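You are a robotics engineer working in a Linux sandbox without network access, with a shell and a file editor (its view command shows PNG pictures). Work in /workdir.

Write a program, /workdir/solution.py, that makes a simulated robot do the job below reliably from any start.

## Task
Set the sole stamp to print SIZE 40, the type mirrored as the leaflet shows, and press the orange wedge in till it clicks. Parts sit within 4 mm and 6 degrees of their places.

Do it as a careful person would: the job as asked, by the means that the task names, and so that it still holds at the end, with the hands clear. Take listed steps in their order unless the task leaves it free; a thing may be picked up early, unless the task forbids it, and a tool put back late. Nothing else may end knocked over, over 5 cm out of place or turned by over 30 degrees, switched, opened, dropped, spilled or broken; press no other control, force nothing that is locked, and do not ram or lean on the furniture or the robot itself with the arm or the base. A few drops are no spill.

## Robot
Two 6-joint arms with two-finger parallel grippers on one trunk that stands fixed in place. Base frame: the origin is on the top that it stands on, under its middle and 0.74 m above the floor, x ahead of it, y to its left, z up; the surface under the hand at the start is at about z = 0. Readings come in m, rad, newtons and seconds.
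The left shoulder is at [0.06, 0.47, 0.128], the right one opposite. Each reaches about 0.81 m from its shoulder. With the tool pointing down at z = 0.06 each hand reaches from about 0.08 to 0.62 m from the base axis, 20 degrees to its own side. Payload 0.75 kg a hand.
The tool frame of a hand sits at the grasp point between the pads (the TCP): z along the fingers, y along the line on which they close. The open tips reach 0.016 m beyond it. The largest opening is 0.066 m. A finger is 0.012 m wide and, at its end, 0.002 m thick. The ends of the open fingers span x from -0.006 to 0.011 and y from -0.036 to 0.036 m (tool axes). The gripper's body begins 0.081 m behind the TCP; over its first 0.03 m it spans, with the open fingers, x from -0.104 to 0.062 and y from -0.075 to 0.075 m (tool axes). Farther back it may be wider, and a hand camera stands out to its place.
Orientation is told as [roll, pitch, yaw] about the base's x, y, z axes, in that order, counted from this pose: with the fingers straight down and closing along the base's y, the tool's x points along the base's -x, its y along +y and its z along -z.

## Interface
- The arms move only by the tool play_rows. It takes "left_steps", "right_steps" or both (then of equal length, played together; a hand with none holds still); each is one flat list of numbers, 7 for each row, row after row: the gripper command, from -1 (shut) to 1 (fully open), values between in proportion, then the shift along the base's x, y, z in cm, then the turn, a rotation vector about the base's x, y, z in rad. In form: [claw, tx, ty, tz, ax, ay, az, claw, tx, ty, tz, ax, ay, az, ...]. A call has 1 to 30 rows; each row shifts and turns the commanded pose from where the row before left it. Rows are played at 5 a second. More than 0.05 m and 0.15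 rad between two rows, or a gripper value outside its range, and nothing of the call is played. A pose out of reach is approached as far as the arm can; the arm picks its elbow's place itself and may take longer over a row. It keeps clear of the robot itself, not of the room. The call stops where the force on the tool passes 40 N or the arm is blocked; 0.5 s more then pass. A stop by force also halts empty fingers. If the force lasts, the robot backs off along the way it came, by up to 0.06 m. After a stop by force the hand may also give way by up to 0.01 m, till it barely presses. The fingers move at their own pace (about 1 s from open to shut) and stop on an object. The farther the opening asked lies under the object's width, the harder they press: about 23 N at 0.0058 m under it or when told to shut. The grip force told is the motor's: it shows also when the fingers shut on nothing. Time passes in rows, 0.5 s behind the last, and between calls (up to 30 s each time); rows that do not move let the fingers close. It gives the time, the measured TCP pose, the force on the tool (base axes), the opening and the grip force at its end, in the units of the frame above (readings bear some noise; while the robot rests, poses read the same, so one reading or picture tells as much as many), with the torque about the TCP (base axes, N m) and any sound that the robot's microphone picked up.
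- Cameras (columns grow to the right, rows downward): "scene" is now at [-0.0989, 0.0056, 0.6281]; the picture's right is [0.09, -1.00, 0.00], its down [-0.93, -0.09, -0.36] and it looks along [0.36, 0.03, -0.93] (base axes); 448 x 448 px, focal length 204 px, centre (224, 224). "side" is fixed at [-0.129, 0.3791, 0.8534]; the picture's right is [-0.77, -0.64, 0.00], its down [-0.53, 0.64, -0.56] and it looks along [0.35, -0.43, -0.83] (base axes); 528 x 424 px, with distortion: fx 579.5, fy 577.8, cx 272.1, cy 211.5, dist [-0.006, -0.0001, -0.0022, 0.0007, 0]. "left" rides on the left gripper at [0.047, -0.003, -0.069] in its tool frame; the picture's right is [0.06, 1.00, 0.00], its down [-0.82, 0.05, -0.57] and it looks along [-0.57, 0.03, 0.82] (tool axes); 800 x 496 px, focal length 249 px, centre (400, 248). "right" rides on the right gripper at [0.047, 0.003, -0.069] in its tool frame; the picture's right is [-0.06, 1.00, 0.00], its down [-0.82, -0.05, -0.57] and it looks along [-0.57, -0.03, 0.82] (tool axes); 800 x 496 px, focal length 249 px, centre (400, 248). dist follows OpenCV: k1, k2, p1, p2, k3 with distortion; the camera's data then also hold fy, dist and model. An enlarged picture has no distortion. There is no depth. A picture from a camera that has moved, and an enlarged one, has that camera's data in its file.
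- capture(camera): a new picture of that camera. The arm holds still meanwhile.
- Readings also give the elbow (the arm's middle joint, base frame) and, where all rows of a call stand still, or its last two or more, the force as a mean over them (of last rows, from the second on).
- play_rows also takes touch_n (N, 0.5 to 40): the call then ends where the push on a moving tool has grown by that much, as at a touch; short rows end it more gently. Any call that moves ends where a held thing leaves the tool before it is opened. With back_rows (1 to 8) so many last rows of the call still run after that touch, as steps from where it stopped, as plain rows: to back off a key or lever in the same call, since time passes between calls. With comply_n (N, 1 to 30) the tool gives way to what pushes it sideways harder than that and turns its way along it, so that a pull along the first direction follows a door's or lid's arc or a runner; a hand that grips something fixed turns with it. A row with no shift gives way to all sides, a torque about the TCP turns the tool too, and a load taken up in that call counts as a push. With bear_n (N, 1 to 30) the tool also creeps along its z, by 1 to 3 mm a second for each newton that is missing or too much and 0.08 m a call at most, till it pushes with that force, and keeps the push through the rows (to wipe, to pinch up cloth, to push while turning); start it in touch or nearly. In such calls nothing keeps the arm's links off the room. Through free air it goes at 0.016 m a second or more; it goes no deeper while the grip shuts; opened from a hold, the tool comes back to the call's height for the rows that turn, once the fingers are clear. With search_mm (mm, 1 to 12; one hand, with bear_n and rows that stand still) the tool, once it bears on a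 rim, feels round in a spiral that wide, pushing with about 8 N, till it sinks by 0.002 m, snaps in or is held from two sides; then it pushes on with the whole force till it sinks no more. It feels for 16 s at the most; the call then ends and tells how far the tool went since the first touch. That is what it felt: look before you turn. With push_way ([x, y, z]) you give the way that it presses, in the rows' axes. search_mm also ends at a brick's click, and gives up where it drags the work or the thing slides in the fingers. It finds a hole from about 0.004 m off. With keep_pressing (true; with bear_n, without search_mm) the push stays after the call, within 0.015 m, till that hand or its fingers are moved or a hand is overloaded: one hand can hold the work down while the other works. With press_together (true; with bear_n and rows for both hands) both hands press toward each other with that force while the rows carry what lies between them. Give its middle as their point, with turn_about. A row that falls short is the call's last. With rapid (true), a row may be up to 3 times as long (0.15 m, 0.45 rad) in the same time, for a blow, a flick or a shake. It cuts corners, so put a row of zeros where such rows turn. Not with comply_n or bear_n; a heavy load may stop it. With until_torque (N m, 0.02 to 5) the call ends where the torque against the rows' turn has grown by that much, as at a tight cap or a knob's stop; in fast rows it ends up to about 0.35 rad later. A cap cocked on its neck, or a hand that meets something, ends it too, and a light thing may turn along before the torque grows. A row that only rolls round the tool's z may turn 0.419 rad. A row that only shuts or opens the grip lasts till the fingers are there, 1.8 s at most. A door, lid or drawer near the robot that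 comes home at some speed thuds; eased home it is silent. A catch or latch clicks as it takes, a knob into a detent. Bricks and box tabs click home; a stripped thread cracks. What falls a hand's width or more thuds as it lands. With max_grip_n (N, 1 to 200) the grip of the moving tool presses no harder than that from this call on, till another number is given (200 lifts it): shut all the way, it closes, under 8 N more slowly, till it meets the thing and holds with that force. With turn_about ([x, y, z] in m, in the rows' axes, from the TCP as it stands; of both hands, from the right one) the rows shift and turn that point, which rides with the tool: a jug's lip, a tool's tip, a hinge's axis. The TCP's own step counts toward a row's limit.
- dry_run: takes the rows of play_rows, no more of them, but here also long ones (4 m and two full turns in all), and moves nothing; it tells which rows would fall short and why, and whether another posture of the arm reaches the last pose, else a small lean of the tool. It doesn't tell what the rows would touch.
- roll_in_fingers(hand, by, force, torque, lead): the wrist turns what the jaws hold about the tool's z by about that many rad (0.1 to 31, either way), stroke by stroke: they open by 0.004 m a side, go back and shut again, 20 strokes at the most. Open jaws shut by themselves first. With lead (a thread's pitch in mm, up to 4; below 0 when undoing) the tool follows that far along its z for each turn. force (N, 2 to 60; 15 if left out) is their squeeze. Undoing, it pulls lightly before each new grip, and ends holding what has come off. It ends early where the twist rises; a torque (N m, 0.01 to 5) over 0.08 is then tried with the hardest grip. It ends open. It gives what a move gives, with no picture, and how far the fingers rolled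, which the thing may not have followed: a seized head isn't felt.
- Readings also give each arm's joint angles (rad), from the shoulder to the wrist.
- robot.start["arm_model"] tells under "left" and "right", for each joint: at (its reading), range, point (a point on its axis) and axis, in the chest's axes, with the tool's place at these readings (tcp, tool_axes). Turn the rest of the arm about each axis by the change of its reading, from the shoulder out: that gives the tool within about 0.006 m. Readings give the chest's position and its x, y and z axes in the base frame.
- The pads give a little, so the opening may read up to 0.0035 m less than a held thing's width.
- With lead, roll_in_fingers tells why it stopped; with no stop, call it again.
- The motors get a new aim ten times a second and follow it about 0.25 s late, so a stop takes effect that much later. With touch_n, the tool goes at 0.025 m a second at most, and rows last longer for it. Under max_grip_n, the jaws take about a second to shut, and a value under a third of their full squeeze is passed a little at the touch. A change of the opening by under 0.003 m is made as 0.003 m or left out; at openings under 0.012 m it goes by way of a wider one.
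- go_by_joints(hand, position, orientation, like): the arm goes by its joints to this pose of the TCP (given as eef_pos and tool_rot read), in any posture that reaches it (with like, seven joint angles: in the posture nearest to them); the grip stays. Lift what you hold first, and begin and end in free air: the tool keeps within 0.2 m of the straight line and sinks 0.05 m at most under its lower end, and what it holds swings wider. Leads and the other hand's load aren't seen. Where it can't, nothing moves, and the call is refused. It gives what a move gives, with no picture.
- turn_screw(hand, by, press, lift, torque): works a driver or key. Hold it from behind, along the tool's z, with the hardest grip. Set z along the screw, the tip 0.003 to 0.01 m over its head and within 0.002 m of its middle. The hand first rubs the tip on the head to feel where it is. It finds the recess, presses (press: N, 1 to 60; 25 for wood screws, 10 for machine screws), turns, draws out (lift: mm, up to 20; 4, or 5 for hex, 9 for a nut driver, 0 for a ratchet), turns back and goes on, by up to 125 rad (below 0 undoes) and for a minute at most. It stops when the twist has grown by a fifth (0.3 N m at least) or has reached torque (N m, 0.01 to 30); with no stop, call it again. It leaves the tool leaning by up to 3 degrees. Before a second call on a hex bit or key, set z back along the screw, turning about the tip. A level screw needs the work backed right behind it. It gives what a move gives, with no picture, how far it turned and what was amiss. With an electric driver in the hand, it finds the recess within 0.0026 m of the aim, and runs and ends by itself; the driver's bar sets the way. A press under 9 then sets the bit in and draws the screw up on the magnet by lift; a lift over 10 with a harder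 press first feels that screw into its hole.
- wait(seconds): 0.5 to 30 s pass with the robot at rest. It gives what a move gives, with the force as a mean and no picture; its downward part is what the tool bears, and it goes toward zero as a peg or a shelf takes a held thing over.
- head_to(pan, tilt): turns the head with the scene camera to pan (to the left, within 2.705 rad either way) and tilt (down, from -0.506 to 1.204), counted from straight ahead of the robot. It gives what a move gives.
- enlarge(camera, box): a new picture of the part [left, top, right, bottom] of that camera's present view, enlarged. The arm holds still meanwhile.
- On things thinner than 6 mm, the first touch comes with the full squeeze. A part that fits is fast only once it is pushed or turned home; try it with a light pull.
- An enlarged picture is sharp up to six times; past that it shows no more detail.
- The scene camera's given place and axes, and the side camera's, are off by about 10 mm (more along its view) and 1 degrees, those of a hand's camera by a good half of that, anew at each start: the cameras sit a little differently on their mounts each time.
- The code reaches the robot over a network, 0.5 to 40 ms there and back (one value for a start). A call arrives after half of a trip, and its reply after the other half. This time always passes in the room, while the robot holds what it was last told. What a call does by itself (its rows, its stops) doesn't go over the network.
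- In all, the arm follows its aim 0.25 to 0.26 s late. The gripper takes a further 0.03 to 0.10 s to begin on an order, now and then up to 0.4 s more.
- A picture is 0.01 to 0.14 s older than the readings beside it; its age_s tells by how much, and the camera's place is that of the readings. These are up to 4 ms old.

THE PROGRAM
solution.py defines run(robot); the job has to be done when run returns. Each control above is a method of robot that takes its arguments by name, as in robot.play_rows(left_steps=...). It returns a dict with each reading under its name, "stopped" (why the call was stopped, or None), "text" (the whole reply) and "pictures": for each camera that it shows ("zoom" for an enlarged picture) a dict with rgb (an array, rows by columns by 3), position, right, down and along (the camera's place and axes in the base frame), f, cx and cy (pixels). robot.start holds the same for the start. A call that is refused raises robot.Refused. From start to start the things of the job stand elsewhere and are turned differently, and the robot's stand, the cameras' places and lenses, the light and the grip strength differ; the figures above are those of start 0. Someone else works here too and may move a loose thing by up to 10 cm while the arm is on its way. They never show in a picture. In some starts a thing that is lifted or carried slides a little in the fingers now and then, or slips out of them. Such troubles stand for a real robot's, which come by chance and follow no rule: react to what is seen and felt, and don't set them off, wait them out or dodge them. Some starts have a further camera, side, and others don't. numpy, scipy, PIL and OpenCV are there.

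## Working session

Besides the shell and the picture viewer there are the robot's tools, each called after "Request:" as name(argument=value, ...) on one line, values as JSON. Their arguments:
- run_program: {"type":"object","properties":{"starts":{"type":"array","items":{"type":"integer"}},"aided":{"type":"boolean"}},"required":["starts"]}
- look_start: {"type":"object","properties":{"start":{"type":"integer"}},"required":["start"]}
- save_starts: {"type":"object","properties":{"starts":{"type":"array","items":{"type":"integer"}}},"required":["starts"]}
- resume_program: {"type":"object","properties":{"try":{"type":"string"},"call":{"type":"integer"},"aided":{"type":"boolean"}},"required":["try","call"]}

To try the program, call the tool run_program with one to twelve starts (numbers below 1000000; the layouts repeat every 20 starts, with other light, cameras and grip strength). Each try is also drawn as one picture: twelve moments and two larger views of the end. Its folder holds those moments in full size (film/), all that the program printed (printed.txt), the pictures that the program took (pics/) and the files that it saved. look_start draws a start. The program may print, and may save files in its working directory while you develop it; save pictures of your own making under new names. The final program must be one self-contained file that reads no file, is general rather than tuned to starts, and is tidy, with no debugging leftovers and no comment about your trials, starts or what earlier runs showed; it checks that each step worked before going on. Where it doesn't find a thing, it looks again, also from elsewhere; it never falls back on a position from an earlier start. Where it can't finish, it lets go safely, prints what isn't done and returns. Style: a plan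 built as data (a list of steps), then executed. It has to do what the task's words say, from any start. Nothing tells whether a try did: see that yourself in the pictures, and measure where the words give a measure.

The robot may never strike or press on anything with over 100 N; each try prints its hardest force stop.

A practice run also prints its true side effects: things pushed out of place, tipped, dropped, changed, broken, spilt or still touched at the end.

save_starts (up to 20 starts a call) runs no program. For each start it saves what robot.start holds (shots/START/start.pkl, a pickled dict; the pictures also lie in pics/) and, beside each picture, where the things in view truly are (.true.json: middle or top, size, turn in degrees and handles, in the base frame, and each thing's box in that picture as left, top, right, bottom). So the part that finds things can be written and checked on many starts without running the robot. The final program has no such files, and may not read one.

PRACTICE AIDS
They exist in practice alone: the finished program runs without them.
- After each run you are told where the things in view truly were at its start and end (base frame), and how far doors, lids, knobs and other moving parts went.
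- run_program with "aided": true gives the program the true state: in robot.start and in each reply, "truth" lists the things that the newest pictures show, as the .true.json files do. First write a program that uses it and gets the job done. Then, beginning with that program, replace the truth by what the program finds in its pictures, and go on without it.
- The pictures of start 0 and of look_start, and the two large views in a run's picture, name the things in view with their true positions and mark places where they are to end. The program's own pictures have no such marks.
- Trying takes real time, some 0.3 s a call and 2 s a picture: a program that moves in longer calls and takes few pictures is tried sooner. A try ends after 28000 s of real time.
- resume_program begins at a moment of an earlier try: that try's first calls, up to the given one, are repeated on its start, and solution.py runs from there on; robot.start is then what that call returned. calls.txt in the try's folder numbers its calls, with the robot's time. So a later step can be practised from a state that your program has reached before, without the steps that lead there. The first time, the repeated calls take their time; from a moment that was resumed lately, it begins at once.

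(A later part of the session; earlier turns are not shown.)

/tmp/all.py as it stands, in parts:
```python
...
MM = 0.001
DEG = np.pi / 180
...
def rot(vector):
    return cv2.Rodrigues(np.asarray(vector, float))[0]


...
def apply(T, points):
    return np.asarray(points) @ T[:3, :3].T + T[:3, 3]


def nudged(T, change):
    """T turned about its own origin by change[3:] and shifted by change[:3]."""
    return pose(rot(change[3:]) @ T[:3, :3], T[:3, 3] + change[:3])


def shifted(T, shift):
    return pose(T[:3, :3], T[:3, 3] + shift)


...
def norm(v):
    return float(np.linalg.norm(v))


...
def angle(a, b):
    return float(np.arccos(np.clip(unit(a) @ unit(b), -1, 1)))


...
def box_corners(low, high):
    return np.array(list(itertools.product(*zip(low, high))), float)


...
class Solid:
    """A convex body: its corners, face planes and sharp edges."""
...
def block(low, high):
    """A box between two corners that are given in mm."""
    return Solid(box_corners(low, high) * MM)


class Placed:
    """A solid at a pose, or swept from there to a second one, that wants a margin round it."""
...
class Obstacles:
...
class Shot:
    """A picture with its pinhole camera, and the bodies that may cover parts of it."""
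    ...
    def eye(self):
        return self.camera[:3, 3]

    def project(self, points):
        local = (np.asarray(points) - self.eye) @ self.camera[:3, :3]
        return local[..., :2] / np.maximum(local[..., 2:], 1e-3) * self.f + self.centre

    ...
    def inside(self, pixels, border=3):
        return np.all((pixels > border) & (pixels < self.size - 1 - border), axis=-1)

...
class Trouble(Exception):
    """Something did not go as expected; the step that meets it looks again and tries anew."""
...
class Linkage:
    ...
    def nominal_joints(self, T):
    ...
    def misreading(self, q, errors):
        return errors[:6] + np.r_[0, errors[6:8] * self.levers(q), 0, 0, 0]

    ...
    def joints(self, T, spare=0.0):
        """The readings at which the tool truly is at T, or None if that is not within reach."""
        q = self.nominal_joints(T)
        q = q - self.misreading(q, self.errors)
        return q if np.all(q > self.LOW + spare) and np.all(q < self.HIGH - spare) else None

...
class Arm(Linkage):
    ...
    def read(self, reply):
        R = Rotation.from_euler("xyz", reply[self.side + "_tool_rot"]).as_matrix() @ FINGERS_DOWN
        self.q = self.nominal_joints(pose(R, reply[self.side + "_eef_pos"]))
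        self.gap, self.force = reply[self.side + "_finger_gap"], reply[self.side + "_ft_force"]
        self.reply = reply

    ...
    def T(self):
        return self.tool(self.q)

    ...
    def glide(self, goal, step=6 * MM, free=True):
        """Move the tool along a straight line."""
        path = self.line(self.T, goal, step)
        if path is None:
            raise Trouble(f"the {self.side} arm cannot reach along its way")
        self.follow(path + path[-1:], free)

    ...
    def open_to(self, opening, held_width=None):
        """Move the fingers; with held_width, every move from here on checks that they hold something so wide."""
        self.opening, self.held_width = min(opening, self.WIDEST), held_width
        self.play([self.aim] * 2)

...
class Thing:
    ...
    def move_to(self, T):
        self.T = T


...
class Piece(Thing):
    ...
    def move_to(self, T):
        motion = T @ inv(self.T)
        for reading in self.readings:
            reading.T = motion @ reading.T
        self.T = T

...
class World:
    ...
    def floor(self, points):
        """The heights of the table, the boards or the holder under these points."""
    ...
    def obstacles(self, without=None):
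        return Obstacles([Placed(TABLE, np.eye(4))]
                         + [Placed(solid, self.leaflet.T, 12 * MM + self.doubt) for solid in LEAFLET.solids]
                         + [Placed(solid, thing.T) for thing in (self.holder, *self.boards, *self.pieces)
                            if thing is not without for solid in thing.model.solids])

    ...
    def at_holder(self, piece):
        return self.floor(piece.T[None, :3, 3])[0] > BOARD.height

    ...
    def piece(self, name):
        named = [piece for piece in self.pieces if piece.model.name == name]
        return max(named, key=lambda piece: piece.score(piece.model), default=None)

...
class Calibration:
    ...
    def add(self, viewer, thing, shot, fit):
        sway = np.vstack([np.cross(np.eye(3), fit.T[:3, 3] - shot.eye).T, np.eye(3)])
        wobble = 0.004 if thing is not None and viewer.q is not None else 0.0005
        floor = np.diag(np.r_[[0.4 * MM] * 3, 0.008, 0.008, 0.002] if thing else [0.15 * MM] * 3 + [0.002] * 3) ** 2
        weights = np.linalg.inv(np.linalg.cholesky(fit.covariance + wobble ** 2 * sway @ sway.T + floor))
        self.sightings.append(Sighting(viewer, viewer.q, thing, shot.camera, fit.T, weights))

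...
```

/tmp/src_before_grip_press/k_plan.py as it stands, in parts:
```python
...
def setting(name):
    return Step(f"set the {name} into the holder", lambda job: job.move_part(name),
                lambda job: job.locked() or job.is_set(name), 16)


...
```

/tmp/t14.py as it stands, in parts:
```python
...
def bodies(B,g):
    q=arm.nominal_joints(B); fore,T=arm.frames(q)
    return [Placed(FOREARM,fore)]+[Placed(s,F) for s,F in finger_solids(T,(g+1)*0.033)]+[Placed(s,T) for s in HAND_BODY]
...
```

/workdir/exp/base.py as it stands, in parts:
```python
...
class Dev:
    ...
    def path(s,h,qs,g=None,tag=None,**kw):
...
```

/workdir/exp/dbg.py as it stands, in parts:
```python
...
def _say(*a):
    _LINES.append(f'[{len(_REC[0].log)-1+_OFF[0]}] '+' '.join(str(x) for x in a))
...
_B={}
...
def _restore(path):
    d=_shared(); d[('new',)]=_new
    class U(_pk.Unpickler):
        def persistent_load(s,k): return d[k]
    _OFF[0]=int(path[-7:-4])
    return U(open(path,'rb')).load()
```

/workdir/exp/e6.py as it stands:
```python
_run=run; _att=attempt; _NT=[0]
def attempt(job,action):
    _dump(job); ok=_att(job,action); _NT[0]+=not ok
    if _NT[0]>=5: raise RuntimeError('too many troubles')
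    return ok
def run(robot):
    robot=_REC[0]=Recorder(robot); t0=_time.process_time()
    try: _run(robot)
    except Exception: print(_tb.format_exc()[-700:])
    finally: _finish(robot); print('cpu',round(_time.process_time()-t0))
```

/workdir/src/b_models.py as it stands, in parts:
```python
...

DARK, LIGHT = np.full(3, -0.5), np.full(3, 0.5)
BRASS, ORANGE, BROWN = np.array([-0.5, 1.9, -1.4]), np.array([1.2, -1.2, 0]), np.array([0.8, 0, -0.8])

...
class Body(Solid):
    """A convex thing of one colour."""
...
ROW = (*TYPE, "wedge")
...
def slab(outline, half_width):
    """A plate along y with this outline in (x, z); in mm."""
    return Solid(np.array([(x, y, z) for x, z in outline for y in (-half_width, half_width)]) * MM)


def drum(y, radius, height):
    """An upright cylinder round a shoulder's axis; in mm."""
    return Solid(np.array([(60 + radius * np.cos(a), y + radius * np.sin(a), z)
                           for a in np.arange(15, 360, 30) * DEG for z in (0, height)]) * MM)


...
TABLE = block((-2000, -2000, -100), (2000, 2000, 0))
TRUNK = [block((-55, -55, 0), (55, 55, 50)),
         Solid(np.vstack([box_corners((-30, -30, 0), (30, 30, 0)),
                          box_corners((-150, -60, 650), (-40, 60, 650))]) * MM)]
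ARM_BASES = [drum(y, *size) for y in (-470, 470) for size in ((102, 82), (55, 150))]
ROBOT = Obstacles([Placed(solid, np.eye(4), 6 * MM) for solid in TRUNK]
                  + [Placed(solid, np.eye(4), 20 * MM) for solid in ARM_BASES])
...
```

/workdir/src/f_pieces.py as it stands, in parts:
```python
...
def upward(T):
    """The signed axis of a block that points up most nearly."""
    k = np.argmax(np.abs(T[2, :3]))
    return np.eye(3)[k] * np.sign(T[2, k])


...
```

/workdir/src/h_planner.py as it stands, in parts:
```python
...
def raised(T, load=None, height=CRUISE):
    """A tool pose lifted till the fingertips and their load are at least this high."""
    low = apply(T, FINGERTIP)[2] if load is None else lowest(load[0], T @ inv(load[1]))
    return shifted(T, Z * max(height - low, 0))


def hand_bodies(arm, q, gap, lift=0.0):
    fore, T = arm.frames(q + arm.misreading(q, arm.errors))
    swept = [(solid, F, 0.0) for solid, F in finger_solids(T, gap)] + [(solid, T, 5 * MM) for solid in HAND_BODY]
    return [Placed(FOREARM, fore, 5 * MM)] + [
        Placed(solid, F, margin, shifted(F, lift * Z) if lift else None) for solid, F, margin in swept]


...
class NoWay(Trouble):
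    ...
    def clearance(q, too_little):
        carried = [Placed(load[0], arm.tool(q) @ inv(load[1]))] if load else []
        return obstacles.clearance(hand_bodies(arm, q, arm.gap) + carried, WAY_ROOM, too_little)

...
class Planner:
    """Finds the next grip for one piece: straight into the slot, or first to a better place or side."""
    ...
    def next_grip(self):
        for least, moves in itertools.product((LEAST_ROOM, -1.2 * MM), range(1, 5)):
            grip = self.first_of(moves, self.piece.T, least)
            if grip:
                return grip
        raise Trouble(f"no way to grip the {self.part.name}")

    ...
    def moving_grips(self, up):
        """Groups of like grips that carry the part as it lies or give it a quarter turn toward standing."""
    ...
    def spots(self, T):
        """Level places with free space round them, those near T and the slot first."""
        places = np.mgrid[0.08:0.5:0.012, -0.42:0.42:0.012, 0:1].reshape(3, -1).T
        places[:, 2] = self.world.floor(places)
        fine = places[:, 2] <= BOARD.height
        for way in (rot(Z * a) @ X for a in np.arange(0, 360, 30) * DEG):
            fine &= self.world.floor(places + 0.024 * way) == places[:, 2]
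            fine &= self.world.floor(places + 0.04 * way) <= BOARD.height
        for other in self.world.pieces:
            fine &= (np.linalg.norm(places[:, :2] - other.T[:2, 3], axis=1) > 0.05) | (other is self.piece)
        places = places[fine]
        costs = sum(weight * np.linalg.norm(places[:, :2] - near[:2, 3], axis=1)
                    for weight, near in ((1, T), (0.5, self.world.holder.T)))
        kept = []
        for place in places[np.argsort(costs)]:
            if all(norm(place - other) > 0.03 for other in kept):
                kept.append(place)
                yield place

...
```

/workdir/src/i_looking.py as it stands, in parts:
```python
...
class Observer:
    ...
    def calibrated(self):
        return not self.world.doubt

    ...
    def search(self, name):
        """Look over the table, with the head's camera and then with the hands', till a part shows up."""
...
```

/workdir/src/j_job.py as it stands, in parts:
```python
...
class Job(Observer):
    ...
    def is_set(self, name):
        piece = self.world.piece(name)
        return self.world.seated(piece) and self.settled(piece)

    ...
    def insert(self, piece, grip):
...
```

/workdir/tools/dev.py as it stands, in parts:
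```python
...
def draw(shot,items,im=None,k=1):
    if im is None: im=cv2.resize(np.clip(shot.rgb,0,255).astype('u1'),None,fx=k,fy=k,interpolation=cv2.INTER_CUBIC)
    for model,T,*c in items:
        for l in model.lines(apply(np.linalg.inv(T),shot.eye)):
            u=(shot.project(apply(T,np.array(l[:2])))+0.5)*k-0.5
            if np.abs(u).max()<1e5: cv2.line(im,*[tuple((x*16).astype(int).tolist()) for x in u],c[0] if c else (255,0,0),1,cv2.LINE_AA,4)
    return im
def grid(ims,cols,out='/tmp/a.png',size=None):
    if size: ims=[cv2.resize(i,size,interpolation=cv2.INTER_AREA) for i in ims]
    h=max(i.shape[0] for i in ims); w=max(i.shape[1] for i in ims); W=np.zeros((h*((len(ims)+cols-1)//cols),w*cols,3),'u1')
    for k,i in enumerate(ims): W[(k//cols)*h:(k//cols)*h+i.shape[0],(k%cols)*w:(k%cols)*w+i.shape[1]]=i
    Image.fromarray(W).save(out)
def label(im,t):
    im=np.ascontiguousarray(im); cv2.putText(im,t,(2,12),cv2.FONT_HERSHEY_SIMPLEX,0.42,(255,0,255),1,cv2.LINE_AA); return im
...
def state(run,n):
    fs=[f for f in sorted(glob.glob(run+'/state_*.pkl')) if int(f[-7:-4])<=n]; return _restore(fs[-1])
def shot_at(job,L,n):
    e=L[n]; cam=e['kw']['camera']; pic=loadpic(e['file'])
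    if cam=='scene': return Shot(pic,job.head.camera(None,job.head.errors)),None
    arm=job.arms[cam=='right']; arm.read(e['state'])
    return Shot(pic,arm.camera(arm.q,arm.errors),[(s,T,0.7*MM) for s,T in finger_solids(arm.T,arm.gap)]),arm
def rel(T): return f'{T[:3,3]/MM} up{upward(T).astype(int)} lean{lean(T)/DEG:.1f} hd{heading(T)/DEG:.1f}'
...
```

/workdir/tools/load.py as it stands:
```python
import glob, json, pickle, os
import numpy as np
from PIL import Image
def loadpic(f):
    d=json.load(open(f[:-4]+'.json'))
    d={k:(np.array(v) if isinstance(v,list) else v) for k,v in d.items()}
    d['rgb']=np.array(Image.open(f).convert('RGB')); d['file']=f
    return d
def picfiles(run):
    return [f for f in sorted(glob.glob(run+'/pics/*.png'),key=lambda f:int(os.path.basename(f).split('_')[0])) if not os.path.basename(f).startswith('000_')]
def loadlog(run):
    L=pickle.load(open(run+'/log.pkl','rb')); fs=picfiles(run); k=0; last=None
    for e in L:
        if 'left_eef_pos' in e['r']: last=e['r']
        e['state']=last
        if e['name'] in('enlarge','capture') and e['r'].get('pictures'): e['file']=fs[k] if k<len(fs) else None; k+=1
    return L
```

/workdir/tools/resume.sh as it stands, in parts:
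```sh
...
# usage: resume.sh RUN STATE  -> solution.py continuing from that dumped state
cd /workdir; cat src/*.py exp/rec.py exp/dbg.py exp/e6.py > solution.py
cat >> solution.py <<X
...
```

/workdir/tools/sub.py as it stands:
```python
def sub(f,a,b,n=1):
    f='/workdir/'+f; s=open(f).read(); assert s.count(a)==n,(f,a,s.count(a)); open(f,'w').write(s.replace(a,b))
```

```bash
cd /workdir && cat > /tmp/t.py <<'E'
exec(open('/workdir/tools/dev.py').read())
import collections
R='runs/025_start76'; L=loadlog(R)
job=state(R,136); w=job.world; piece=w.piece('E')
P=Planner(w,job.arms,piece); print(len(P.seats))
seen=set()
for group in P.moving_grips(upward(piece.T)):
    g=group[0]; T=piece.T@g.hold; arm=g.arm; q=arm.joints(T,0.05); qa=arm.joints(raised(T,(piece.model,g.hold)),0.025)
    s=f'{arm.side} close{np.degrees(np.arctan2(T[1,1],T[0,1])):.0f} z{T[:3,2]} up{g.new_up} '
    if q is None or qa is None: continue
    lift=raised(T,(piece.model,g.hold))[2,3]-T[2,3]
    o=P.obstacles.clearance(hand_bodies(arm,q,g.opening,lift),too_little=-1); b=ROBOT.clearance(hand_bodies(arm,q-arm.misreading(q,arm.errors),arm.WIDEST,lift),too_little=-1)
    if b>-15*MM: print(s,f'obst {o/MM:.1f} body {b/MM:.1f}')
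n=[i for i,e in enumerate(L) if e['name']=='enlarge' and e['kw']['camera']=='scene'][-5:]
ims=[]
for k in (n[0],n[1],132):
    sh,_=shot_at(job,L,k); im=draw(sh,[(Body(s.corners,None),np.eye(4)) for s in TRUNK],k=1.4 if k!=132 else 1); ims.append(label(im,str(k)))
grid(ims,3)
E
python3 /tmp/t.py
```

```text
34
left close-115 z[-0.45  0.21 -0.87] up[0. 0. 1.]  obst -2.3 body -6.1
left close65 z[-0.24  0.11 -0.97] up[0. 0. 1.]  obst -0.1 body -9.7
left close65 z[-0.45  0.21 -0.87] up[0. 0. 1.]  obst -4.6 body -2.5
right close-115 z[-0.45  0.21 -0.87] up[0. 0. 1.]  obst -2.3 body -6.6
right close65 z[-0.24  0.11 -0.97] up[0. 0. 1.]  obst -0.1 body -10.3
right close65 z[-0.45  0.21 -0.87] up[0. 0. 1.]  obst -4.6 body -4.2
```

View /tmp/a.png

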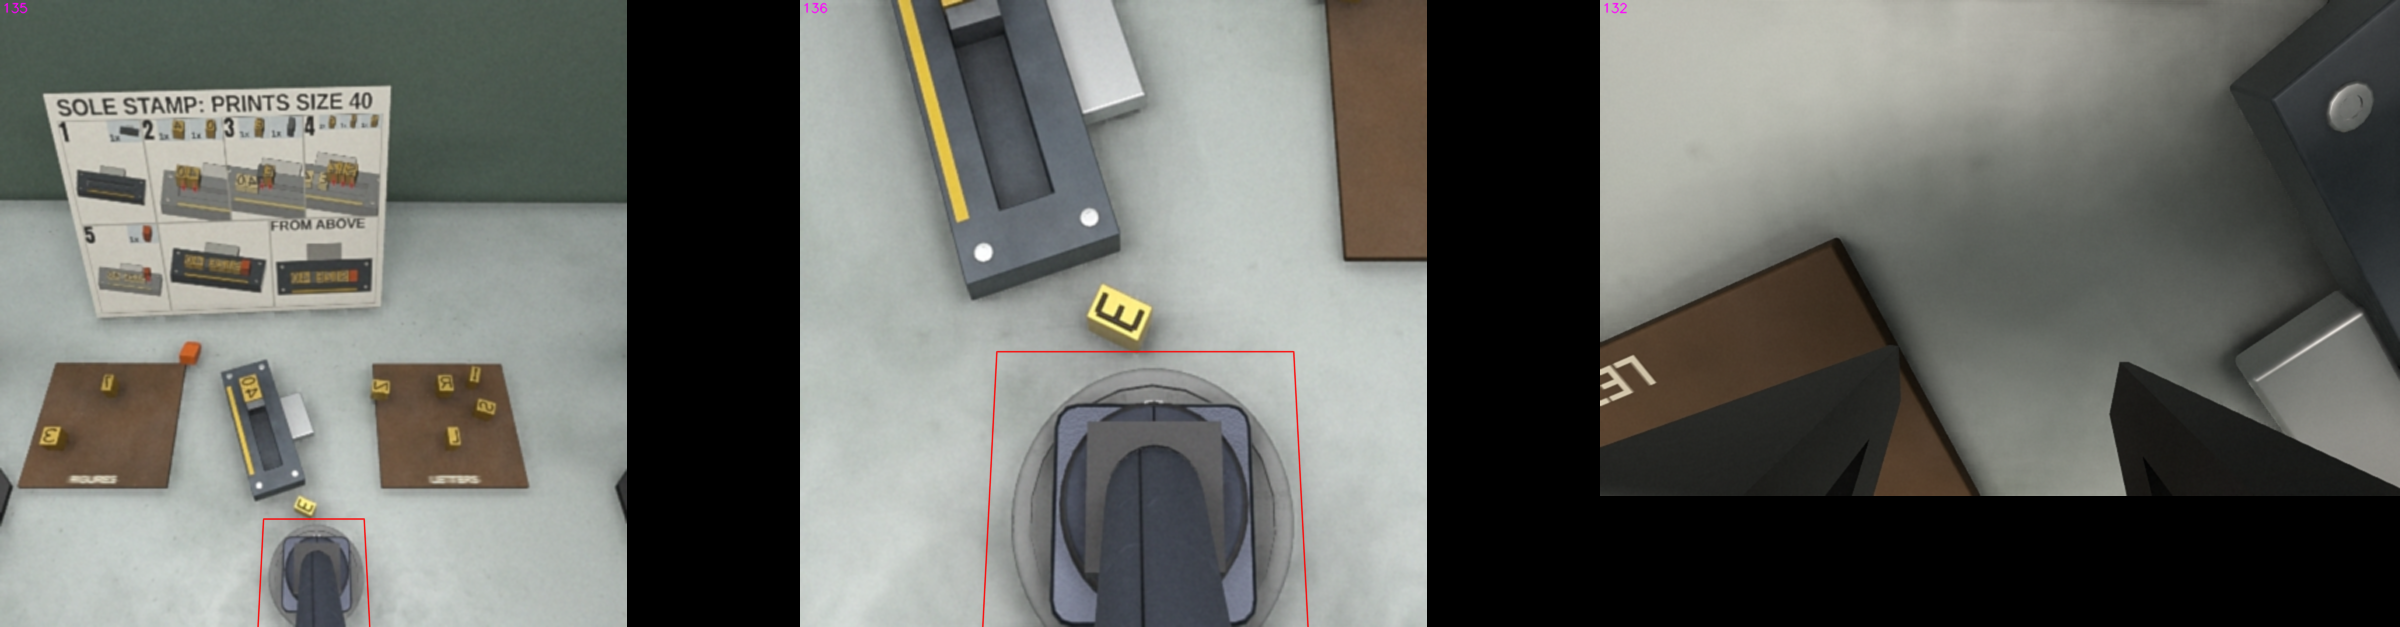

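```bash
cd /workdir && ls exp runs/012* | head -40; cat exp/e7.py 2>/dev/null | head -60; python3 - <<'E'
import sys; sys.path.insert(0,'/workdir/tools')
from load import *
import cv2
ims=[]
for r in ('runs/025_start76','runs/025_start72','runs/025_start33'):
    for f in glob.glob(r+'/pics/000_side.png')+glob.glob(r+'/film/*')[:0]:
        print(f, loadpic(f)['position'])
print(sorted(os.listdir('runs/025_start76/film')))
E
```

```text
exp:
base.py
dbg.py
e1.py
e2.py
e3.py
e4.py
e5.py
e6.py
e7.py
press.py
rec.py

runs/012_start0:
calls.txt
dry.pkl
film
film.png
pics
printed.txt
solution.py
def run(robot):
    import pickle
    arm=Arm(robot,'left'); out=[]
    def dry(aims,g):
        rows=[]; prev=arm.aim
        for a in aims:
            s=difference(a,prev); rows+=[g,*(100*s[:3]),*s[3:]]; prev=a
        try: t=robot.dry_run(left_steps=[float(v) for v in rows])['text']
        except robot.Refused as e: t='REF '+str(e)
        out.append((aims,g,t))
    rng=np.random.default_rng(0)
    for k in range(700):
        own=k%2==0
        centre=np.array([0.06,0.47,0]) if own else np.array([0.0,0,0])
        b=rng.uniform(-110,20)*DEG if own else rng.uniform(-30,100)*DEG
        z=rng.choice([0.02,0.03,0.05,0.08,0.12,0.18,0.25])
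        yaw=rng.uniform(-180,180)*DEG; pitch=rng.choice([0,0,0,20,-20,40,-45])*DEG
        R=rot(Z*yaw)@FINGERS_DOWN@turn(1,pitch)
        aims=[pose(R,centre+Z*z+rot(Z*b)@X*r) for r in np.arange(0.27,0.0,-0.01)]
        aims=list(itertools.takewhile(lambda T:arm.joints(T,0.0) is not None,aims))
        if len(aims)<6: continue
        q=arm.joints(aims[0]); lead=[arm.frames(arm.q+(q-arm.q)*s)[1] for s in (0.33,0.66)]
        dry(lead+aims,float(rng.choice([-1,0,1])))
    pickle.dump(out,open('dry.pkl','wb')); print(len(out))
runs/025_start76/pics/000_side.png [-0.3129 -0.5374  1.0521]
runs/025_start72/pics/000_side.png [-0.2294 -0.4738  0.7845]
runs/025_start33/pics/000_side.png [-0.3115 -0.4366  0.5911]
['00_0s.png', '01_16s.png', '02_42s.png', '03_64s.png', '04_94s.png', '05_125s.png', '06_168s.png', '07_203s.png', '08_250s.png', '09_302s.png', '10_364s.png', '11_436s.png']
```

```bash
cd /workdir && cat > /tmp/t.py <<'E'
exec(open('/workdir/tools/dev.py').read())
import re,collections
D=pickle.load(open('runs/012_start0/dry.pkl','rb'))
c=collections.Counter()
for aims,g,t in D:
    if abs(aims[-1][1,3])<0.3 and abs(aims[3][1,3]-aims[-1][1,3])>=0 and norm(aims[-1][:2,3])<norm(aims[-1][:2,3]-(0.06,0.47)): c[re.sub(r'[-\d.]+','#',t)[:260]]+=1
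for k,v in c.most_common(6): print(v,k)
ims=[]
for r in ('runs/025_start33','runs/025_start72','runs/025_start83','runs/025_start87','runs/025_start80'):
    f=r+'/pics/000_side.png'
    if not os.path.exists(f): continue
    p=loadpic(f); p['f']=p.get('f',p.get('fx')); sh=Shot(p); c=sh.project(np.array([0,0,0.08])).astype(int)*3
    im=draw(sh,[(Body(s.corners,None),np.eye(4)) for s in TRUNK],k=3); im=np.pad(im,((400,400),(400,400),(0,0)))
    ims.append(im[c[1]+400-330:c[1]+400+270,c[0]+400-250:c[0]+400+250]); print(r,p['position'])
grid(ims[:3],3)
E
python3 /tmp/t.py
```

```text
34 every row is in reach
29 left hand would fall short: row #, #, #, #, #, #, # (row #: the arm would meet the robot's body; short by # m and # rad; no clear posture reaches the last pose from here)
26 left hand would fall short: row #, #, #, #, #, #, #, #, #, # (row #: the arm would meet the robot's body; short by # m and # rad; no clear posture reaches the last pose from here)
25 left hand would fall short: row #, #, #, #, #, #, #, # (row #: the arm would meet the robot's body; short by # m and # rad; no clear posture reaches the last pose from here)
20 left hand would fall short: row #, #, #, #, #, #, #, #, # (row #: the arm would meet the robot's body; short by # m and # rad; no clear posture reaches the last pose from here)
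16 left hand would fall short: row #, #, #, #, #, #, #, #, #, #, #, #, #, #, #, #, #, #, #, #, #, #, #, #, #, #, #, # (row #: the arm would meet the other arm; short by # m and # rad; no clear posture reaches the last pose from here)
runs/025_start33 [-0.31 -0.44  0.59]
runs/025_start72 [-0.23 -0.47  0.78]
runs/025_start83 [-0.32 -0.42  0.64]
runs/025_start87 [ 0.53 -0.36  0.83]
runs/025_start80 [-0.32  0.52  0.6 ]
```

View /tmp/a.png

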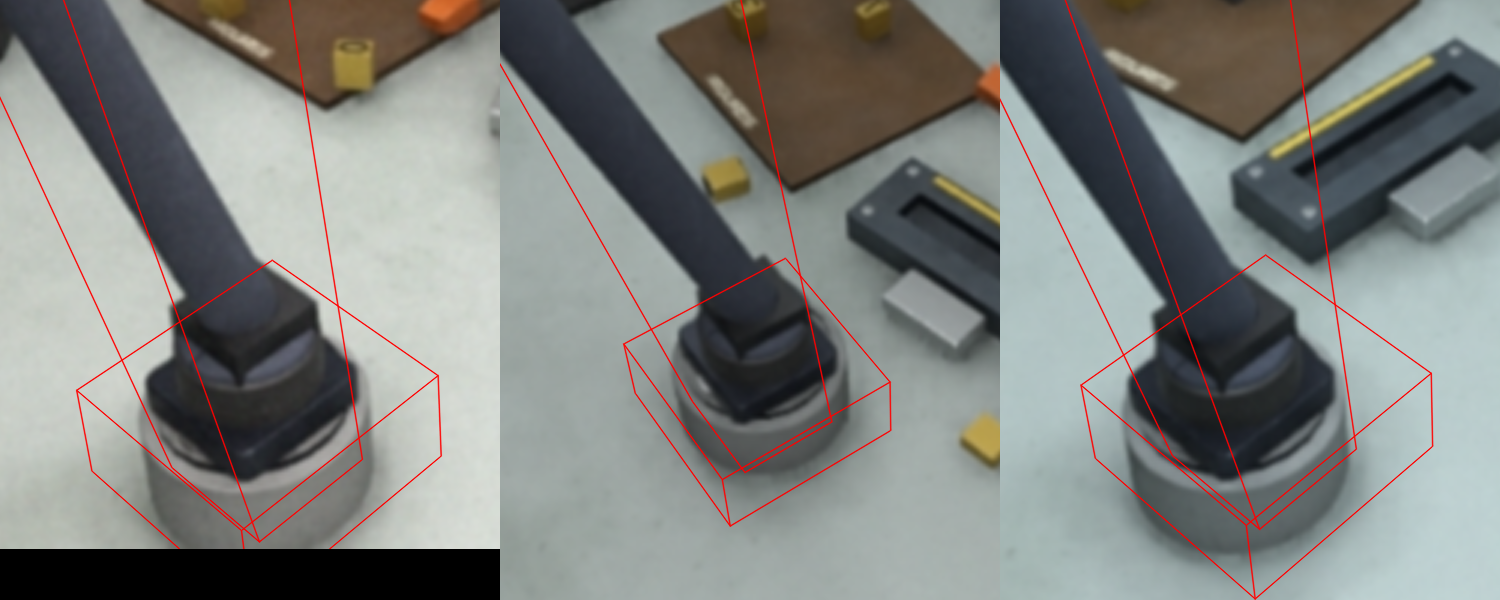

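```bash
cd /workdir && cat > /tmp/t.py <<'E'
exec(open('/workdir/tools/dev.py').read())
import re
D=pickle.load(open('runs/012_start0/dry.pkl','rb')); job=state('runs/025_start76',0); arm=job.arms[0]
def cyl(r,z0,z1): return Solid(np.array([(r*np.cos(a),r*np.sin(a),z) for a in np.arange(0,360,15)*DEG for z in (z0,z1)])*MM)
foot=Obstacles([Placed(cyl(48,0,50),np.eye(4))]); neck=Obstacles([Placed(block((-33,-33,50),(33,33,110)),np.eye(4))])
mast=Obstacles([Placed(Solid(np.vstack([box_corners((-18,-18,110),(18,18,110)),box_corners((-118,-18,600),(-82,18,600))])*MM),np.eye(4))])
rows=[]
for aims,g,t in D:
    if norm(aims[-1][:2,3])>norm(aims[-1][:2,3]-(0.06,0.47)) or 'other arm' in t or 'REF' in t: continue
    m=re.search(r'fall short: row (\d+)',t); k=int(m[1])-1 if m else None
    if k is not None and (k<4 or "robot's body" not in t): continue
    def cl(T):
        q=arm.nominal_joints(T); b=hand_bodies(arm,q,arm.WIDEST)
        return [o.clearance(x,0.2,-1)/MM for o in (foot,neck,mast) for x in (b[1:5],b[5:])]+[ROBOT.clearance(b,0.2,-1)/MM]
    T=aims[k-1] if k else aims[-1]
    rows.append((k is not None,T[2,3],norm(T[:2,3]),angle(T[:3,2],-Z)/DEG,g,*cl(T),*(cl(aims[k]) if k else [0]*7)))
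R=np.array(rows); np.set_printoptions(precision=0)
print(len(R),R[:,0].sum())
print('stopped z r pitch g | last OK: foot(f,b) neck(f,b) mast(f,b) old')
for r in sorted(R[R[:,1]<0.085].tolist(),key=lambda r:(r[0],r[1],r[2])): print(int(r[0]),int(r[1]*1000),int(r[2]*1000),int(r[3]),int(r[4]),np.array(r[5:12]))
E
python3 /tmp/t.py | awk 'NR<3 || NR%2==0'
```

```text
242 208.0
stopped z r pitch g | last OK: foot(f,b) neck(f,b) mast(f,b) old
0 20 159 45 0 [ 37.  -3.  47. -29.  80. -21. -32.]
0 50 159 0 1 [61. 71. 45. 24. 64. 42. 33.]
0 80 119 19 1 [39. 99. 24. 45. 38. 23. 11.]
0 80 219 40 1 [139. 184. 136. 166. 151. 173.  -2.]
1 20 49 45 -1 [ -3.  51.  25.  35.  57.  25. -16.]
1 20 69 19 -1 [  9.  49.  15.  21.  47. -13. -26.]
1 20 89 0 -1 [  5.  33.   1.  -8.  30.   7. -22.]
1 20 89 40 0 [  6.  55.  17.  37.  55.  56. -12.]
1 20 99 0 0 [  2.  33.   8.   3.  31.  11. -12.]
1 20 109 19 -1 [  8.  35.  14.  -3.  34.  13. -11.]
1 20 109 0 0 [  3.  41.  -3. -13.  21.   2. -20.]
1 20 109 0 1 [ 6. 39. 12.  2. 34. 17. -8.]
1 20 109 45 0 [10. 26. 16. 13. 47. 33. -8.]
1 20 109 0 -1 [  6.  41.  13.  -8.  29.   8. -16.]
1 20 109 0 0 [ 3. 41.  8. -7. 29.  8. -9.]
1 20 109 0 0 [ 29.  41.  36.   2.  59. -11. -20.]
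1 20 119 19 -1 [ 29.  14.  33. -11.  54. -28. -52.]
1 20 129 45 1 [ 7.  1. 21. -2. 39. 16. -8.]
1 20 139 45 0 [  5.   1.  12. -18.  52.  -7. -50.]
1 20 149 45 0 [ 17.   6.  22. -22.  61. -18. -60.]
1 20 159 45 -1 [ 30.   6.  29. -21.  71. -20. -61.]
1 30 59 45 0 [  4.  65.  19.  50.  53.  41. -22.]
1 30 69 0 0 [  3.  43.   8. -17.  28. -16. -26.]
1 30 79 0 1 [  6.  43.  -2. -14.  25.  -3. -27.]
1 30 89 19 0 [10. 57.  8. 14. 35. 16. -7.]
1 30 89 19 0 [  4.  54.   3.   5.  28.  23. -10.]
1 30 89 0 0 [  6.  51.  -3.  -5.  22.   5. -22.]
1 30 99 19 -1 [  3.  32.  -1. -15.  19. -12. -39.]
1 30 99 0 0 [ 26.  51.  27.  12.  48. -14. -24.]
1 30 109 0 0 [ 10.  51.   1.  -9.  22.   1. -20.]
1 30 109 0 0 [ 9. 51.  8. -9. 25.  4. -6.]
1 30 119 39 -1 [  1.  17.   4. -17.  30.   3. -32.]
1 30 129 0 1 [ 62.  52.  61.  12.  84. -11. -37.]
1 30 159 19 0 [ 61.  32.  56. -18.  78.   1. -25.]
1 50 59 19 0 [  5.  74.  14.  16.  32.   4. -20.]
1 50 69 0 1 [  9.  63.   9.   3.  26. -14. -27.]
1 50 69 0 -1 [ 11.  63.   2.   3.  22. -18. -34.]
1 50 79 0 0 [  8.  71.  -4.  11.  13.   0. -26.]
1 50 79 0 0 [  2.  63. -14.   3.  10.   6. -16.]
1 50 89 0 -1 [  6.  71. -14.  11.   4.   1. -24.]
1 50 89 45 0 [  2.  52.   1.  14.  17.  30. -11.]
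1 50 99 0 0 [ 11.  71.  -5.  11.  12.   0. -25.]
1 50 99 39 -1 [11. 53. 10.  8. 26. 20. -4.]
1 50 99 0 1 [ 9. 71.  2. 11. 17. -1. -8.]
1 50 99 0 1 [ 8. 63. -3. 11. 14.  1. -6.]
1 50 109 0 1 [ 55.  71.  39.  32.  59. -22. -36.]
1 50 129 44 0 [ 12.  31.   3. -22.  26.  -0. -18.]
1 50 139 0 0 [ 74.  71.  72.  32.  89.  -2. -28.]
1 80 29 19 1 [ 15.  93.  -8.  39.  11. -16. -28.]
1 80 49 19 0 [ 13.  96.   7.  44.  18. -16. -31.]
1 80 59 0 1 [ 14. 101. -11.  41.   0. -19. -46.]
1 80 59 0 1 [ 14. 101. -16.  41. -10.  -9. -32.]
1 80 69 0 1 [ 14.  93. -16.  33.  -3. -12. -37.]
1 80 69 45 1 [12. 90. -3. 53. 28. 43.  2.]
1 80 79 0 -1 [ 14.  93. -16.  41.  -5. -22. -43.]
1 80 79 0 0 [ 14. 100. -10.  41.  -2. -20. -31.]
1 80 79 19 1 [14. 96. -8. 42.  4. 17. -9.]
1 80 79 19 1 [ 12.  88.  -6.  34.   3.  -7. -18.]
1 80 79 39 0 [17. 81. -7. 40. 17. 37. -2.]
1 80 79 0 -1 [ 14.  96. -16.  41.  -6. -23. -37.]
1 80 89 0 1 [ 14.  93.  -3.  36.   5.  -9. -23.]
1 80 89 0 0 [ 14.  93.   1.  33.   7.  -7. -34.]
1 80 89 0 1 [ 14.  97.  -9.  41.   5. -13. -38.]
1 80 89 19 1 [ 36. 113.  42.  61.  55.  -3. -33.]
1 80 99 19 0 [ 33.  88.  -5.  28.  -0. -19. -35.]
1 80 109 0 1 [ 66. 101.  47.  41.  59. -22. -42.]
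1 80 109 39 1 [ 33.  67.   5.  14.  21.  -1. -32.]
1 80 109 45 0 [ 35.  37.  -9.   0.   1. -25. -34.]
1 80 119 39 1 [ 40.  44.   0.   7.   9. -18. -41.]
```

```bash
cd /workdir && cat > /tmp/t.py <<'E'
exec(open('/workdir/tools/dev.py').read())
def cyl(r,z0,z1): return np.array([(r*np.cos(a),r*np.sin(a),z) for a in np.arange(0,360,30)*DEG for z in (z0,z1)])*MM
M=[cyl(48,0,50),box_corners((-34,-34,50),(34,34,66))*MM,cyl(32,66,90),box_corners((-22,-25,90),(22,25,112))*MM,np.vstack([box_corners((-16,-16,110),(16,16,110)),box_corners((-146,-16,600),(-114,16,600))])*MM]
ims=[]
fs=[f for f in sorted(glob.glob('runs/0[12]*/pics/000_side.png'))]
S=[]
for f in fs:
    p=loadpic(f); p['f']=p.get('f',p.get('fx')); sh=Shot(p)
    if sh.inside(sh.project(np.array([[0,0,0],[-0.05,0,0.3]])),15).all(): S.append((abs(p['position'][0])+0.3*p['position'][2],f,sh))
seen=set()
for _,f,sh in sorted(S,key=lambda s:s[0]):
    k=f.split('start')[1]
    if k in seen: continue
    seen.add(k); c=sh.project(np.array([-0.02,0,0.16])).astype(int)*3
    im=draw(sh,[(Body(m,None),np.eye(4)) for m in M],k=3); im=np.pad(im,((400,400),(400,400),(0,0)))
    ims.append(label(im[c[1]+400-300:c[1]+400+300,c[0]+400-250:c[0]+400+250],f'{k[:3]} {sh.eye}'))
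grid(ims[:6],3)
E
python3 /tmp/t.py
```

```text
(no output)
```

View /tmp/a.png

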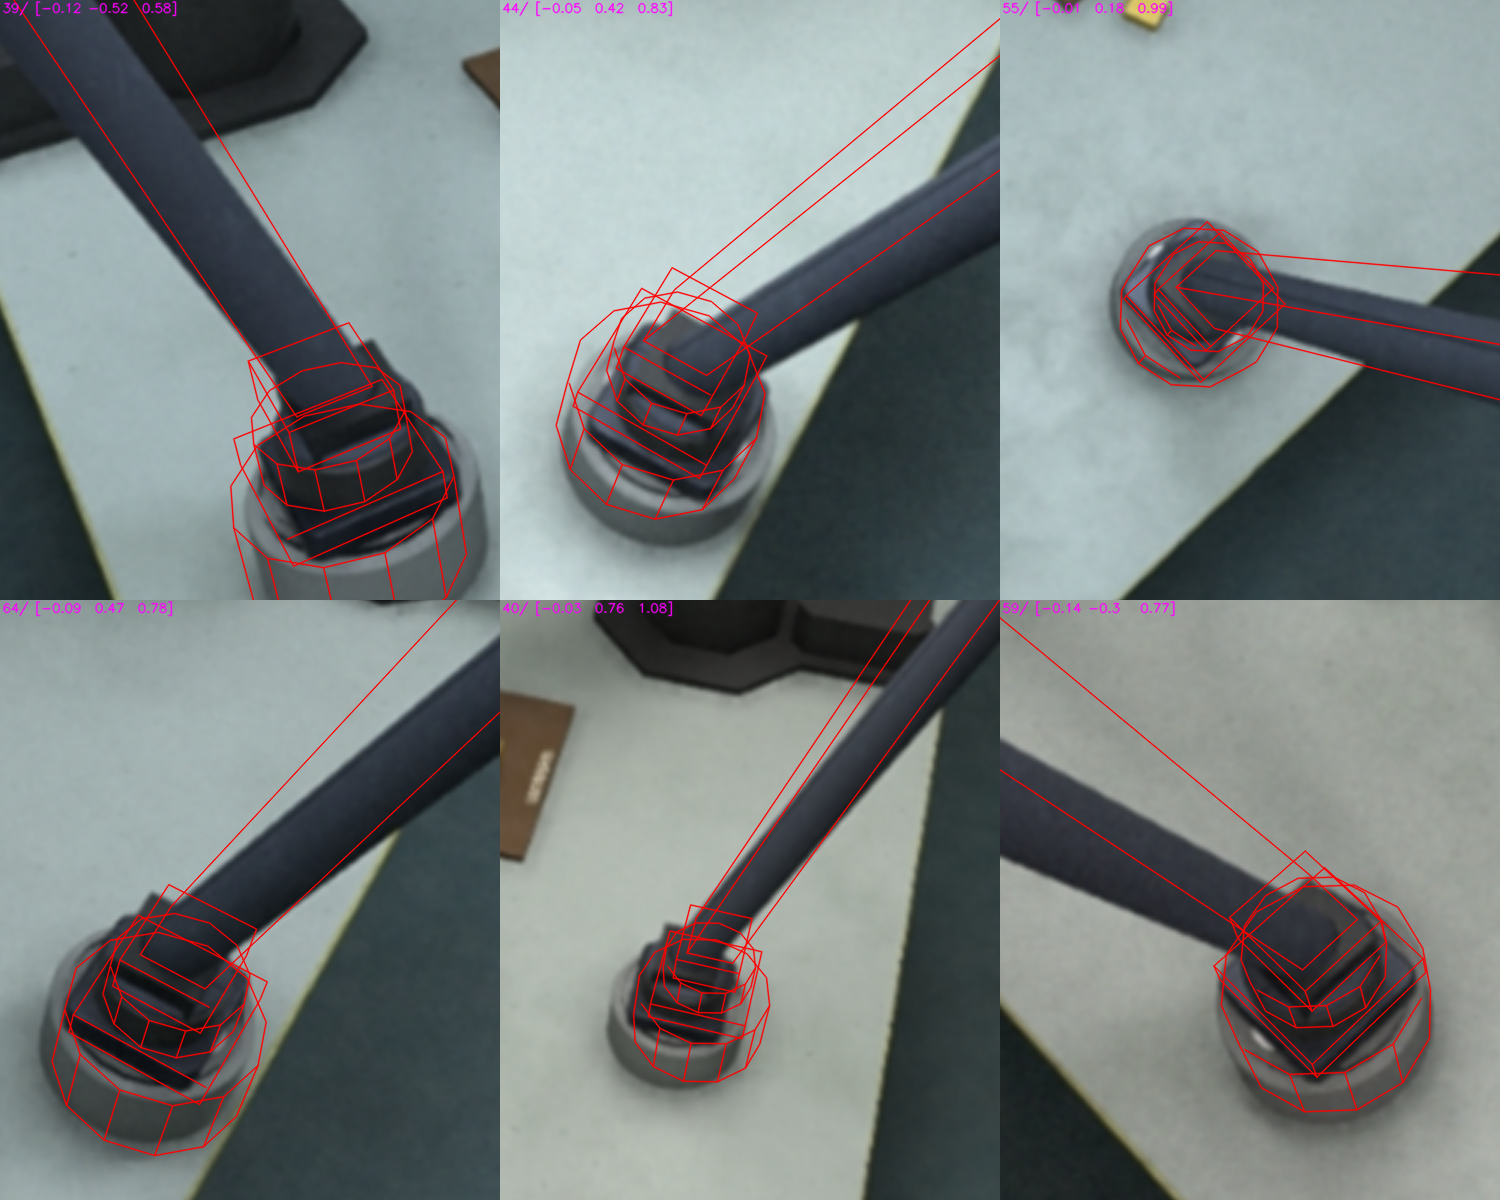

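```bash
cd /workdir && cat > /tmp/e.py <<'E'
import sys; sys.path.insert(0,'tools')
from sub import sub
sub('src/b_models.py','''def drum(y, radius, height):
    """An upright cylinder round a shoulder's axis; in mm."""
    return Solid(np.array([(60 + radius * np.cos(a), y + radius * np.sin(a), z)''','''def drum(x, y, radius, height):
    """An upright cylinder; in mm."""
    return Solid(np.array([(x + radius * np.cos(a), y + radius * np.sin(a), z)''')
sub('src/b_models.py','''TRUNK = [block((-55, -55, 0), (55, 55, 50)),
         Solid(np.vstack([box_corners((-30, -30, 0), (30, 30, 0)),
                          box_corners((-150, -60, 650), (-40, 60, 650))]) * MM)]
ARM_BASES = [drum(y, *size)''','''TRUNK = [drum(0, 0, 51, 48), block((-34, -34, 0), (34, 34, 65)), drum(0, 0, 33, 103),
         slab([(-20, 100), (18, 100), (-130, 650), (-260, 650)], 20)]
ARM_BASES = [drum(60, y, *size)''')
sub('src/b_models.py','''DARK, LIGHT = np.full(3, -0.5), np.full(3, 0.5)
BRASS, ORANGE''','''DARK = np.full(3, -0.5)
BRASS, ORANGE''')
E
python3 /tmp/e.py; cat > /tmp/t.py <<'E'
exec(open('/workdir/tools/dev.py').read())
import re
D=pickle.load(open('runs/012_start0/dry.pkl','rb')); job=state('runs/025_start76',0); arm=job.arms[0]
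O=[Obstacles([Placed(s,np.eye(4))]) for s in TRUNK]
rows=[]
for aims,g,t in D:
    if norm(aims[-1][:2,3])>norm(aims[-1][:2,3]-(0.06,0.47)) or 'other arm' in t or 'REF' in t: continue
    m=re.search(r'fall short: row (\d+)',t); k=int(m[1])-1 if m else None
    if k is None or k<4 or "robot's body" not in t: continue
    b=hand_bodies(arm,arm.nominal_joints(aims[k]),arm.WIDEST); c=[o.clearance(x,0.2,-1)/MM for o in O for x in (b[1:5],b[5:])]
    rows.append((min(c),np.argmin(c),aims[k][2,3]*1000,g,*c))
R=np.array(rows); np.set_printoptions(precision=0)
for j in range(8):
    s=R[R[:,1]==j,0]
    if len(s): print(j,len(s),np.percentile(s,[0,10,50,90,100]))
print(R[np.argsort(-R[:,0])[:12]])
R='runs/025_start76'; job=state(R,136); w=job.world; piece=w.piece('E')
try:
    g=Planner(w,job.arms,piece).next_grip(); print(g.arm.side,g.into_slot,g.cost,(piece.T@g.hold)[:3,2],g.opening)
except Trouble as e: print(e)
E
python3 /tmp/t.py
```

```text
0 19 [-12.  -8.  -6.  -0.   1.]
2 6 [-10. -10.  -7.  -3.  -3.]
3 1 [-11. -11. -11. -11. -11.]
4 14 [-18. -11.  -8.  -5.  -3.]
5 22 [-21. -17. -12.  -9.  -2.]
6 23 [-25. -22. -14.  -5.  -1.]
7 123 [-64. -32. -21. -11.  -5.]
[[  1.   0.  30.   0.   1.  56.   4.  41.  10.  21.  21.  12.]
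 [  0.   0.  50.   0.   0.  72.  16.  62.  18.  48.  43.  34.]
 [ -0.   0.  50.  -1.  -0.  51.  10.  41.   3.  21.  16.  17.]
 [ -1.   6. 180.  -1. 119. 169. 102. 160.  64. 134.  -1.  26.]
 [ -2.   0.  20.   0.  -2.  38.   6.  23.   6.  -0.  26.   7.]
 [ -2.   5.  30.   0.   0.  53.   1.  36.  -1.  -2.  12.   0.]
 [ -2.   0.  20.   0.  -2.  23.   8.  15.   9.  11.  33.  19.]
 [ -3.   0.  50.   1.  -3.  76.  13.  59.  15.  25.  30.  19.]
 [ -3.   2.  80.   1.  14.  81.  -3.  77.  -2.  62.  16.  43.]
 [ -3.   2.  80.  -1.  14.  82.  -3.  77.   1.  62.  17.  39.]
 [ -3.   6. 120.   1.  54.  99.  37.  89.  -1.  78.  -3.  35.]
 [ -3.   0.  30.   1.  -3.  56.   3.  39.  14.   3.  30.   9.]]
right False 0.00541620158332809 [-0.  0. -1.] 0.03
```

```bash
cd /workdir && cat > tools/movetest.py <<'E'
exec(open('/workdir/tools/dev.py').read())
import time
seed=int(sys.argv[1]); rng=np.random.default_rng(seed); T0=time.time(); out=[]
fs=[f for f in sorted(glob.glob('runs/02[45]*/state_*.pkl'))]
while time.time()-T0<float(sys.argv[2]):
    f=fs[rng.integers(len(fs))]; job=_restore(f); w=job.world
    if not job.calibrated() or job.load: continue
    name=next((n for n in ROW if not job.is_set(n)),None); piece=name and w.piece(name)
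    if not piece or w.at_holder(piece): continue
    level=w.floor(piece.T[None,:3,3])[0]
    ob=Obstacles([b for b in w.obstacles(without=piece).bodies[1:]]+[Placed(s,np.eye(4)) for s in TRUNK+ARM_BASES])
    for _ in range(30):
        T=nudged(piece.T,np.r_[rot(Z*rng.uniform(0,7))@X*rng.uniform(0.05,0.1),Z*rng.uniform(-0.2,0.2)])
        if np.all(w.floor(apply(T,piece.model.corners))==level) and T[0,3]>0.03:
            o=Obstacles([b for b in ob.bodies if b.high[2]>level+2*MM])
            if o.clearance([Placed(piece.model,T)])>4*MM: break
    else: continue
    gap=o.clearance([Placed(piece.model,T)],0.05); piece.move_to(T); t0=time.process_time()
    try: g=Planner(w,job.arms,piece).next_grip(); c=g.cost/MM
    except Trouble: c=np.inf
    out.append((f,name,T,gap,c,time.process_time()-t0))
    if c>99: print(f[5:],name,rel(T),f'gap {gap/MM:.0f} cost {c:.1f} {out[-1][-1]:.0f}s',flush=True)
print(len(out),'samples',sum(o[4]>99 for o in out),'fail'); pickle.dump(out,open(f'data/move{seed}.pk','wb'))
E
export OMP_NUM_THREADS=1 OPENBLAS_NUM_THREADS=1; python3 tools/movetest.py 1 520 > /tmp/m1.txt 2>&1 & python3 tools/movetest.py 2 520 > /tmp/m2.txt 2>&1; wait; cat /tmp/m1.txt /tmp/m2.txt
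```

```text
025_start73/state_127.pkl spacer [169.95 429.19  11.5 ] up[0 0 1] lean0.0 hd96.5 gap 5 cost inf 5s
025_start72/state_185.pkl Z [ 164.79 -412.98    8.5 ] up[1 0 0] lean0.0 hd177.6 gap 8 cost inf 5s
025_start74/state_160.pkl E [ 464.21 -114.19    7.  ] up[1 0 0] lean0.0 hd-102.9 gap 30 cost inf 39s
025_start51/state_147.pkl E [ 171.66 -442.89   11.  ] up[0 1 0] lean0.0 hd-171.8 gap 6 cost inf 4s
025_start72/state_083.pkl 4 [152.05 372.5   13.  ] up[0 0 1] lean0.0 hd89.1 gap 18 cost inf 5s
320 samples 5 fail
025_start73/state_127.pkl spacer [142.79 369.21  11.5 ] up[0 0 1] lean0.0 hd113.9 gap 24 cost inf 12s
025_start85/state_116.pkl spacer [164.63 405.76   5.  ] up[-1  0  0] lean0.0 hd-161.4 gap 10 cost inf 5s
025_start72/state_200.pkl Z [ 183.69 -424.03    8.5 ] up[1 0 0] lean0.0 hd-17.3 gap 17 cost inf 4s
025_start33/state_093.pkl spacer [206.89 473.78   5.  ] up[-1  0  0] lean0.0 hd-25.6 gap 34 cost inf 7s
024_start42/state_141.pkl Z [  98.57 -352.49   13.  ] up[0 0 1] lean0.0 hd-177.0 gap 9 cost inf 8s
025_start72/state_111.pkl spacer [184.22 426.91   5.  ] up[-1  0  0] lean0.0 hd-51.1 gap 15 cost inf 6s
025_start76/state_061.pkl 4 [169.17 398.    13.  ] up[0 0 1] lean0.0 hd174.6 gap 19 cost inf 7s
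025_start76/state_061.pkl 4 [143.62 376.64  13.  ] up[0 0 1] lean0.0 hd-179.6 gap 7 cost inf 7s
340 samples 8 fail
```

```bash
cd /workdir && cat > /tmp/e.py <<'E'
import sys; sys.path.insert(0,'tools')
from sub import sub
sub('src/h_planner.py','''        """Level places with free space round them, those near T and the slot first."""''','''        """Level places with free space round them; first those near T and the slot, and away from the robot."""''')
sub('src/h_planner.py','''        costs = sum(weight * np.linalg.norm(places[:, :2] - near[:2, 3], axis=1)
                    for weight, near in ((1, T), (0.5, self.world.holder.T)))
''','''
        def distances(point):
            return np.linalg.norm(places[:, :2] - point[:2], axis=1)

        costs = distances(T[:3, 3]) + 0.5 * distances(self.world.holder.T[:3, 3])
        for point, radius in [(np.zeros(3), 0.17)] + [(arm.shoulder, 0.25) for arm in self.arms]:
            costs += 2 * np.maximum(radius - distances(point), 0)
''')
sub('src/k_plan.py','job.is_set(name), 16)','job.is_set(name), 30)')
sub('exp/e6.py','''_NT[0]>=5:''','''_NT[0]>=_LIMIT[0]:''')
sub('exp/e6.py','''_NT=[0]''','''_NT=[0]; _LIMIT=[9]''')
E
python3 /tmp/e.py; cat exp/e6.py > exp/e8.py; cat >> exp/e8.py <<'E'
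_LIMIT[0]=15; _DROPPED=set(); _lal=Job.look_at_load
def _drop(self,zoom):
    load=self.load; arm=load.grip.arm; name=load.piece.model.name
    rng=_B.setdefault('rng',np.random.default_rng(int(arm.gap*1e6+abs(arm.q[0])*1e4)))
    if load.grip.into_slot and name not in _DROPPED:
        _DROPPED.add(name)
        if rng.random()<0.6:
            off=rng.uniform(-1,1,3)*(0.02,0.02,0)*rng.choice([0.2,1]); _say('DROP',name,off/MM)
            arm.glide(shifted(arm.T,off)); arm.open_to(arm.gap+8*MM); raise Trouble('dropped '+name)
    return _lal(self,zoom)
Job.look_at_load=_drop
E
tools/build.sh e8
```

```text
2372 solution.py
```

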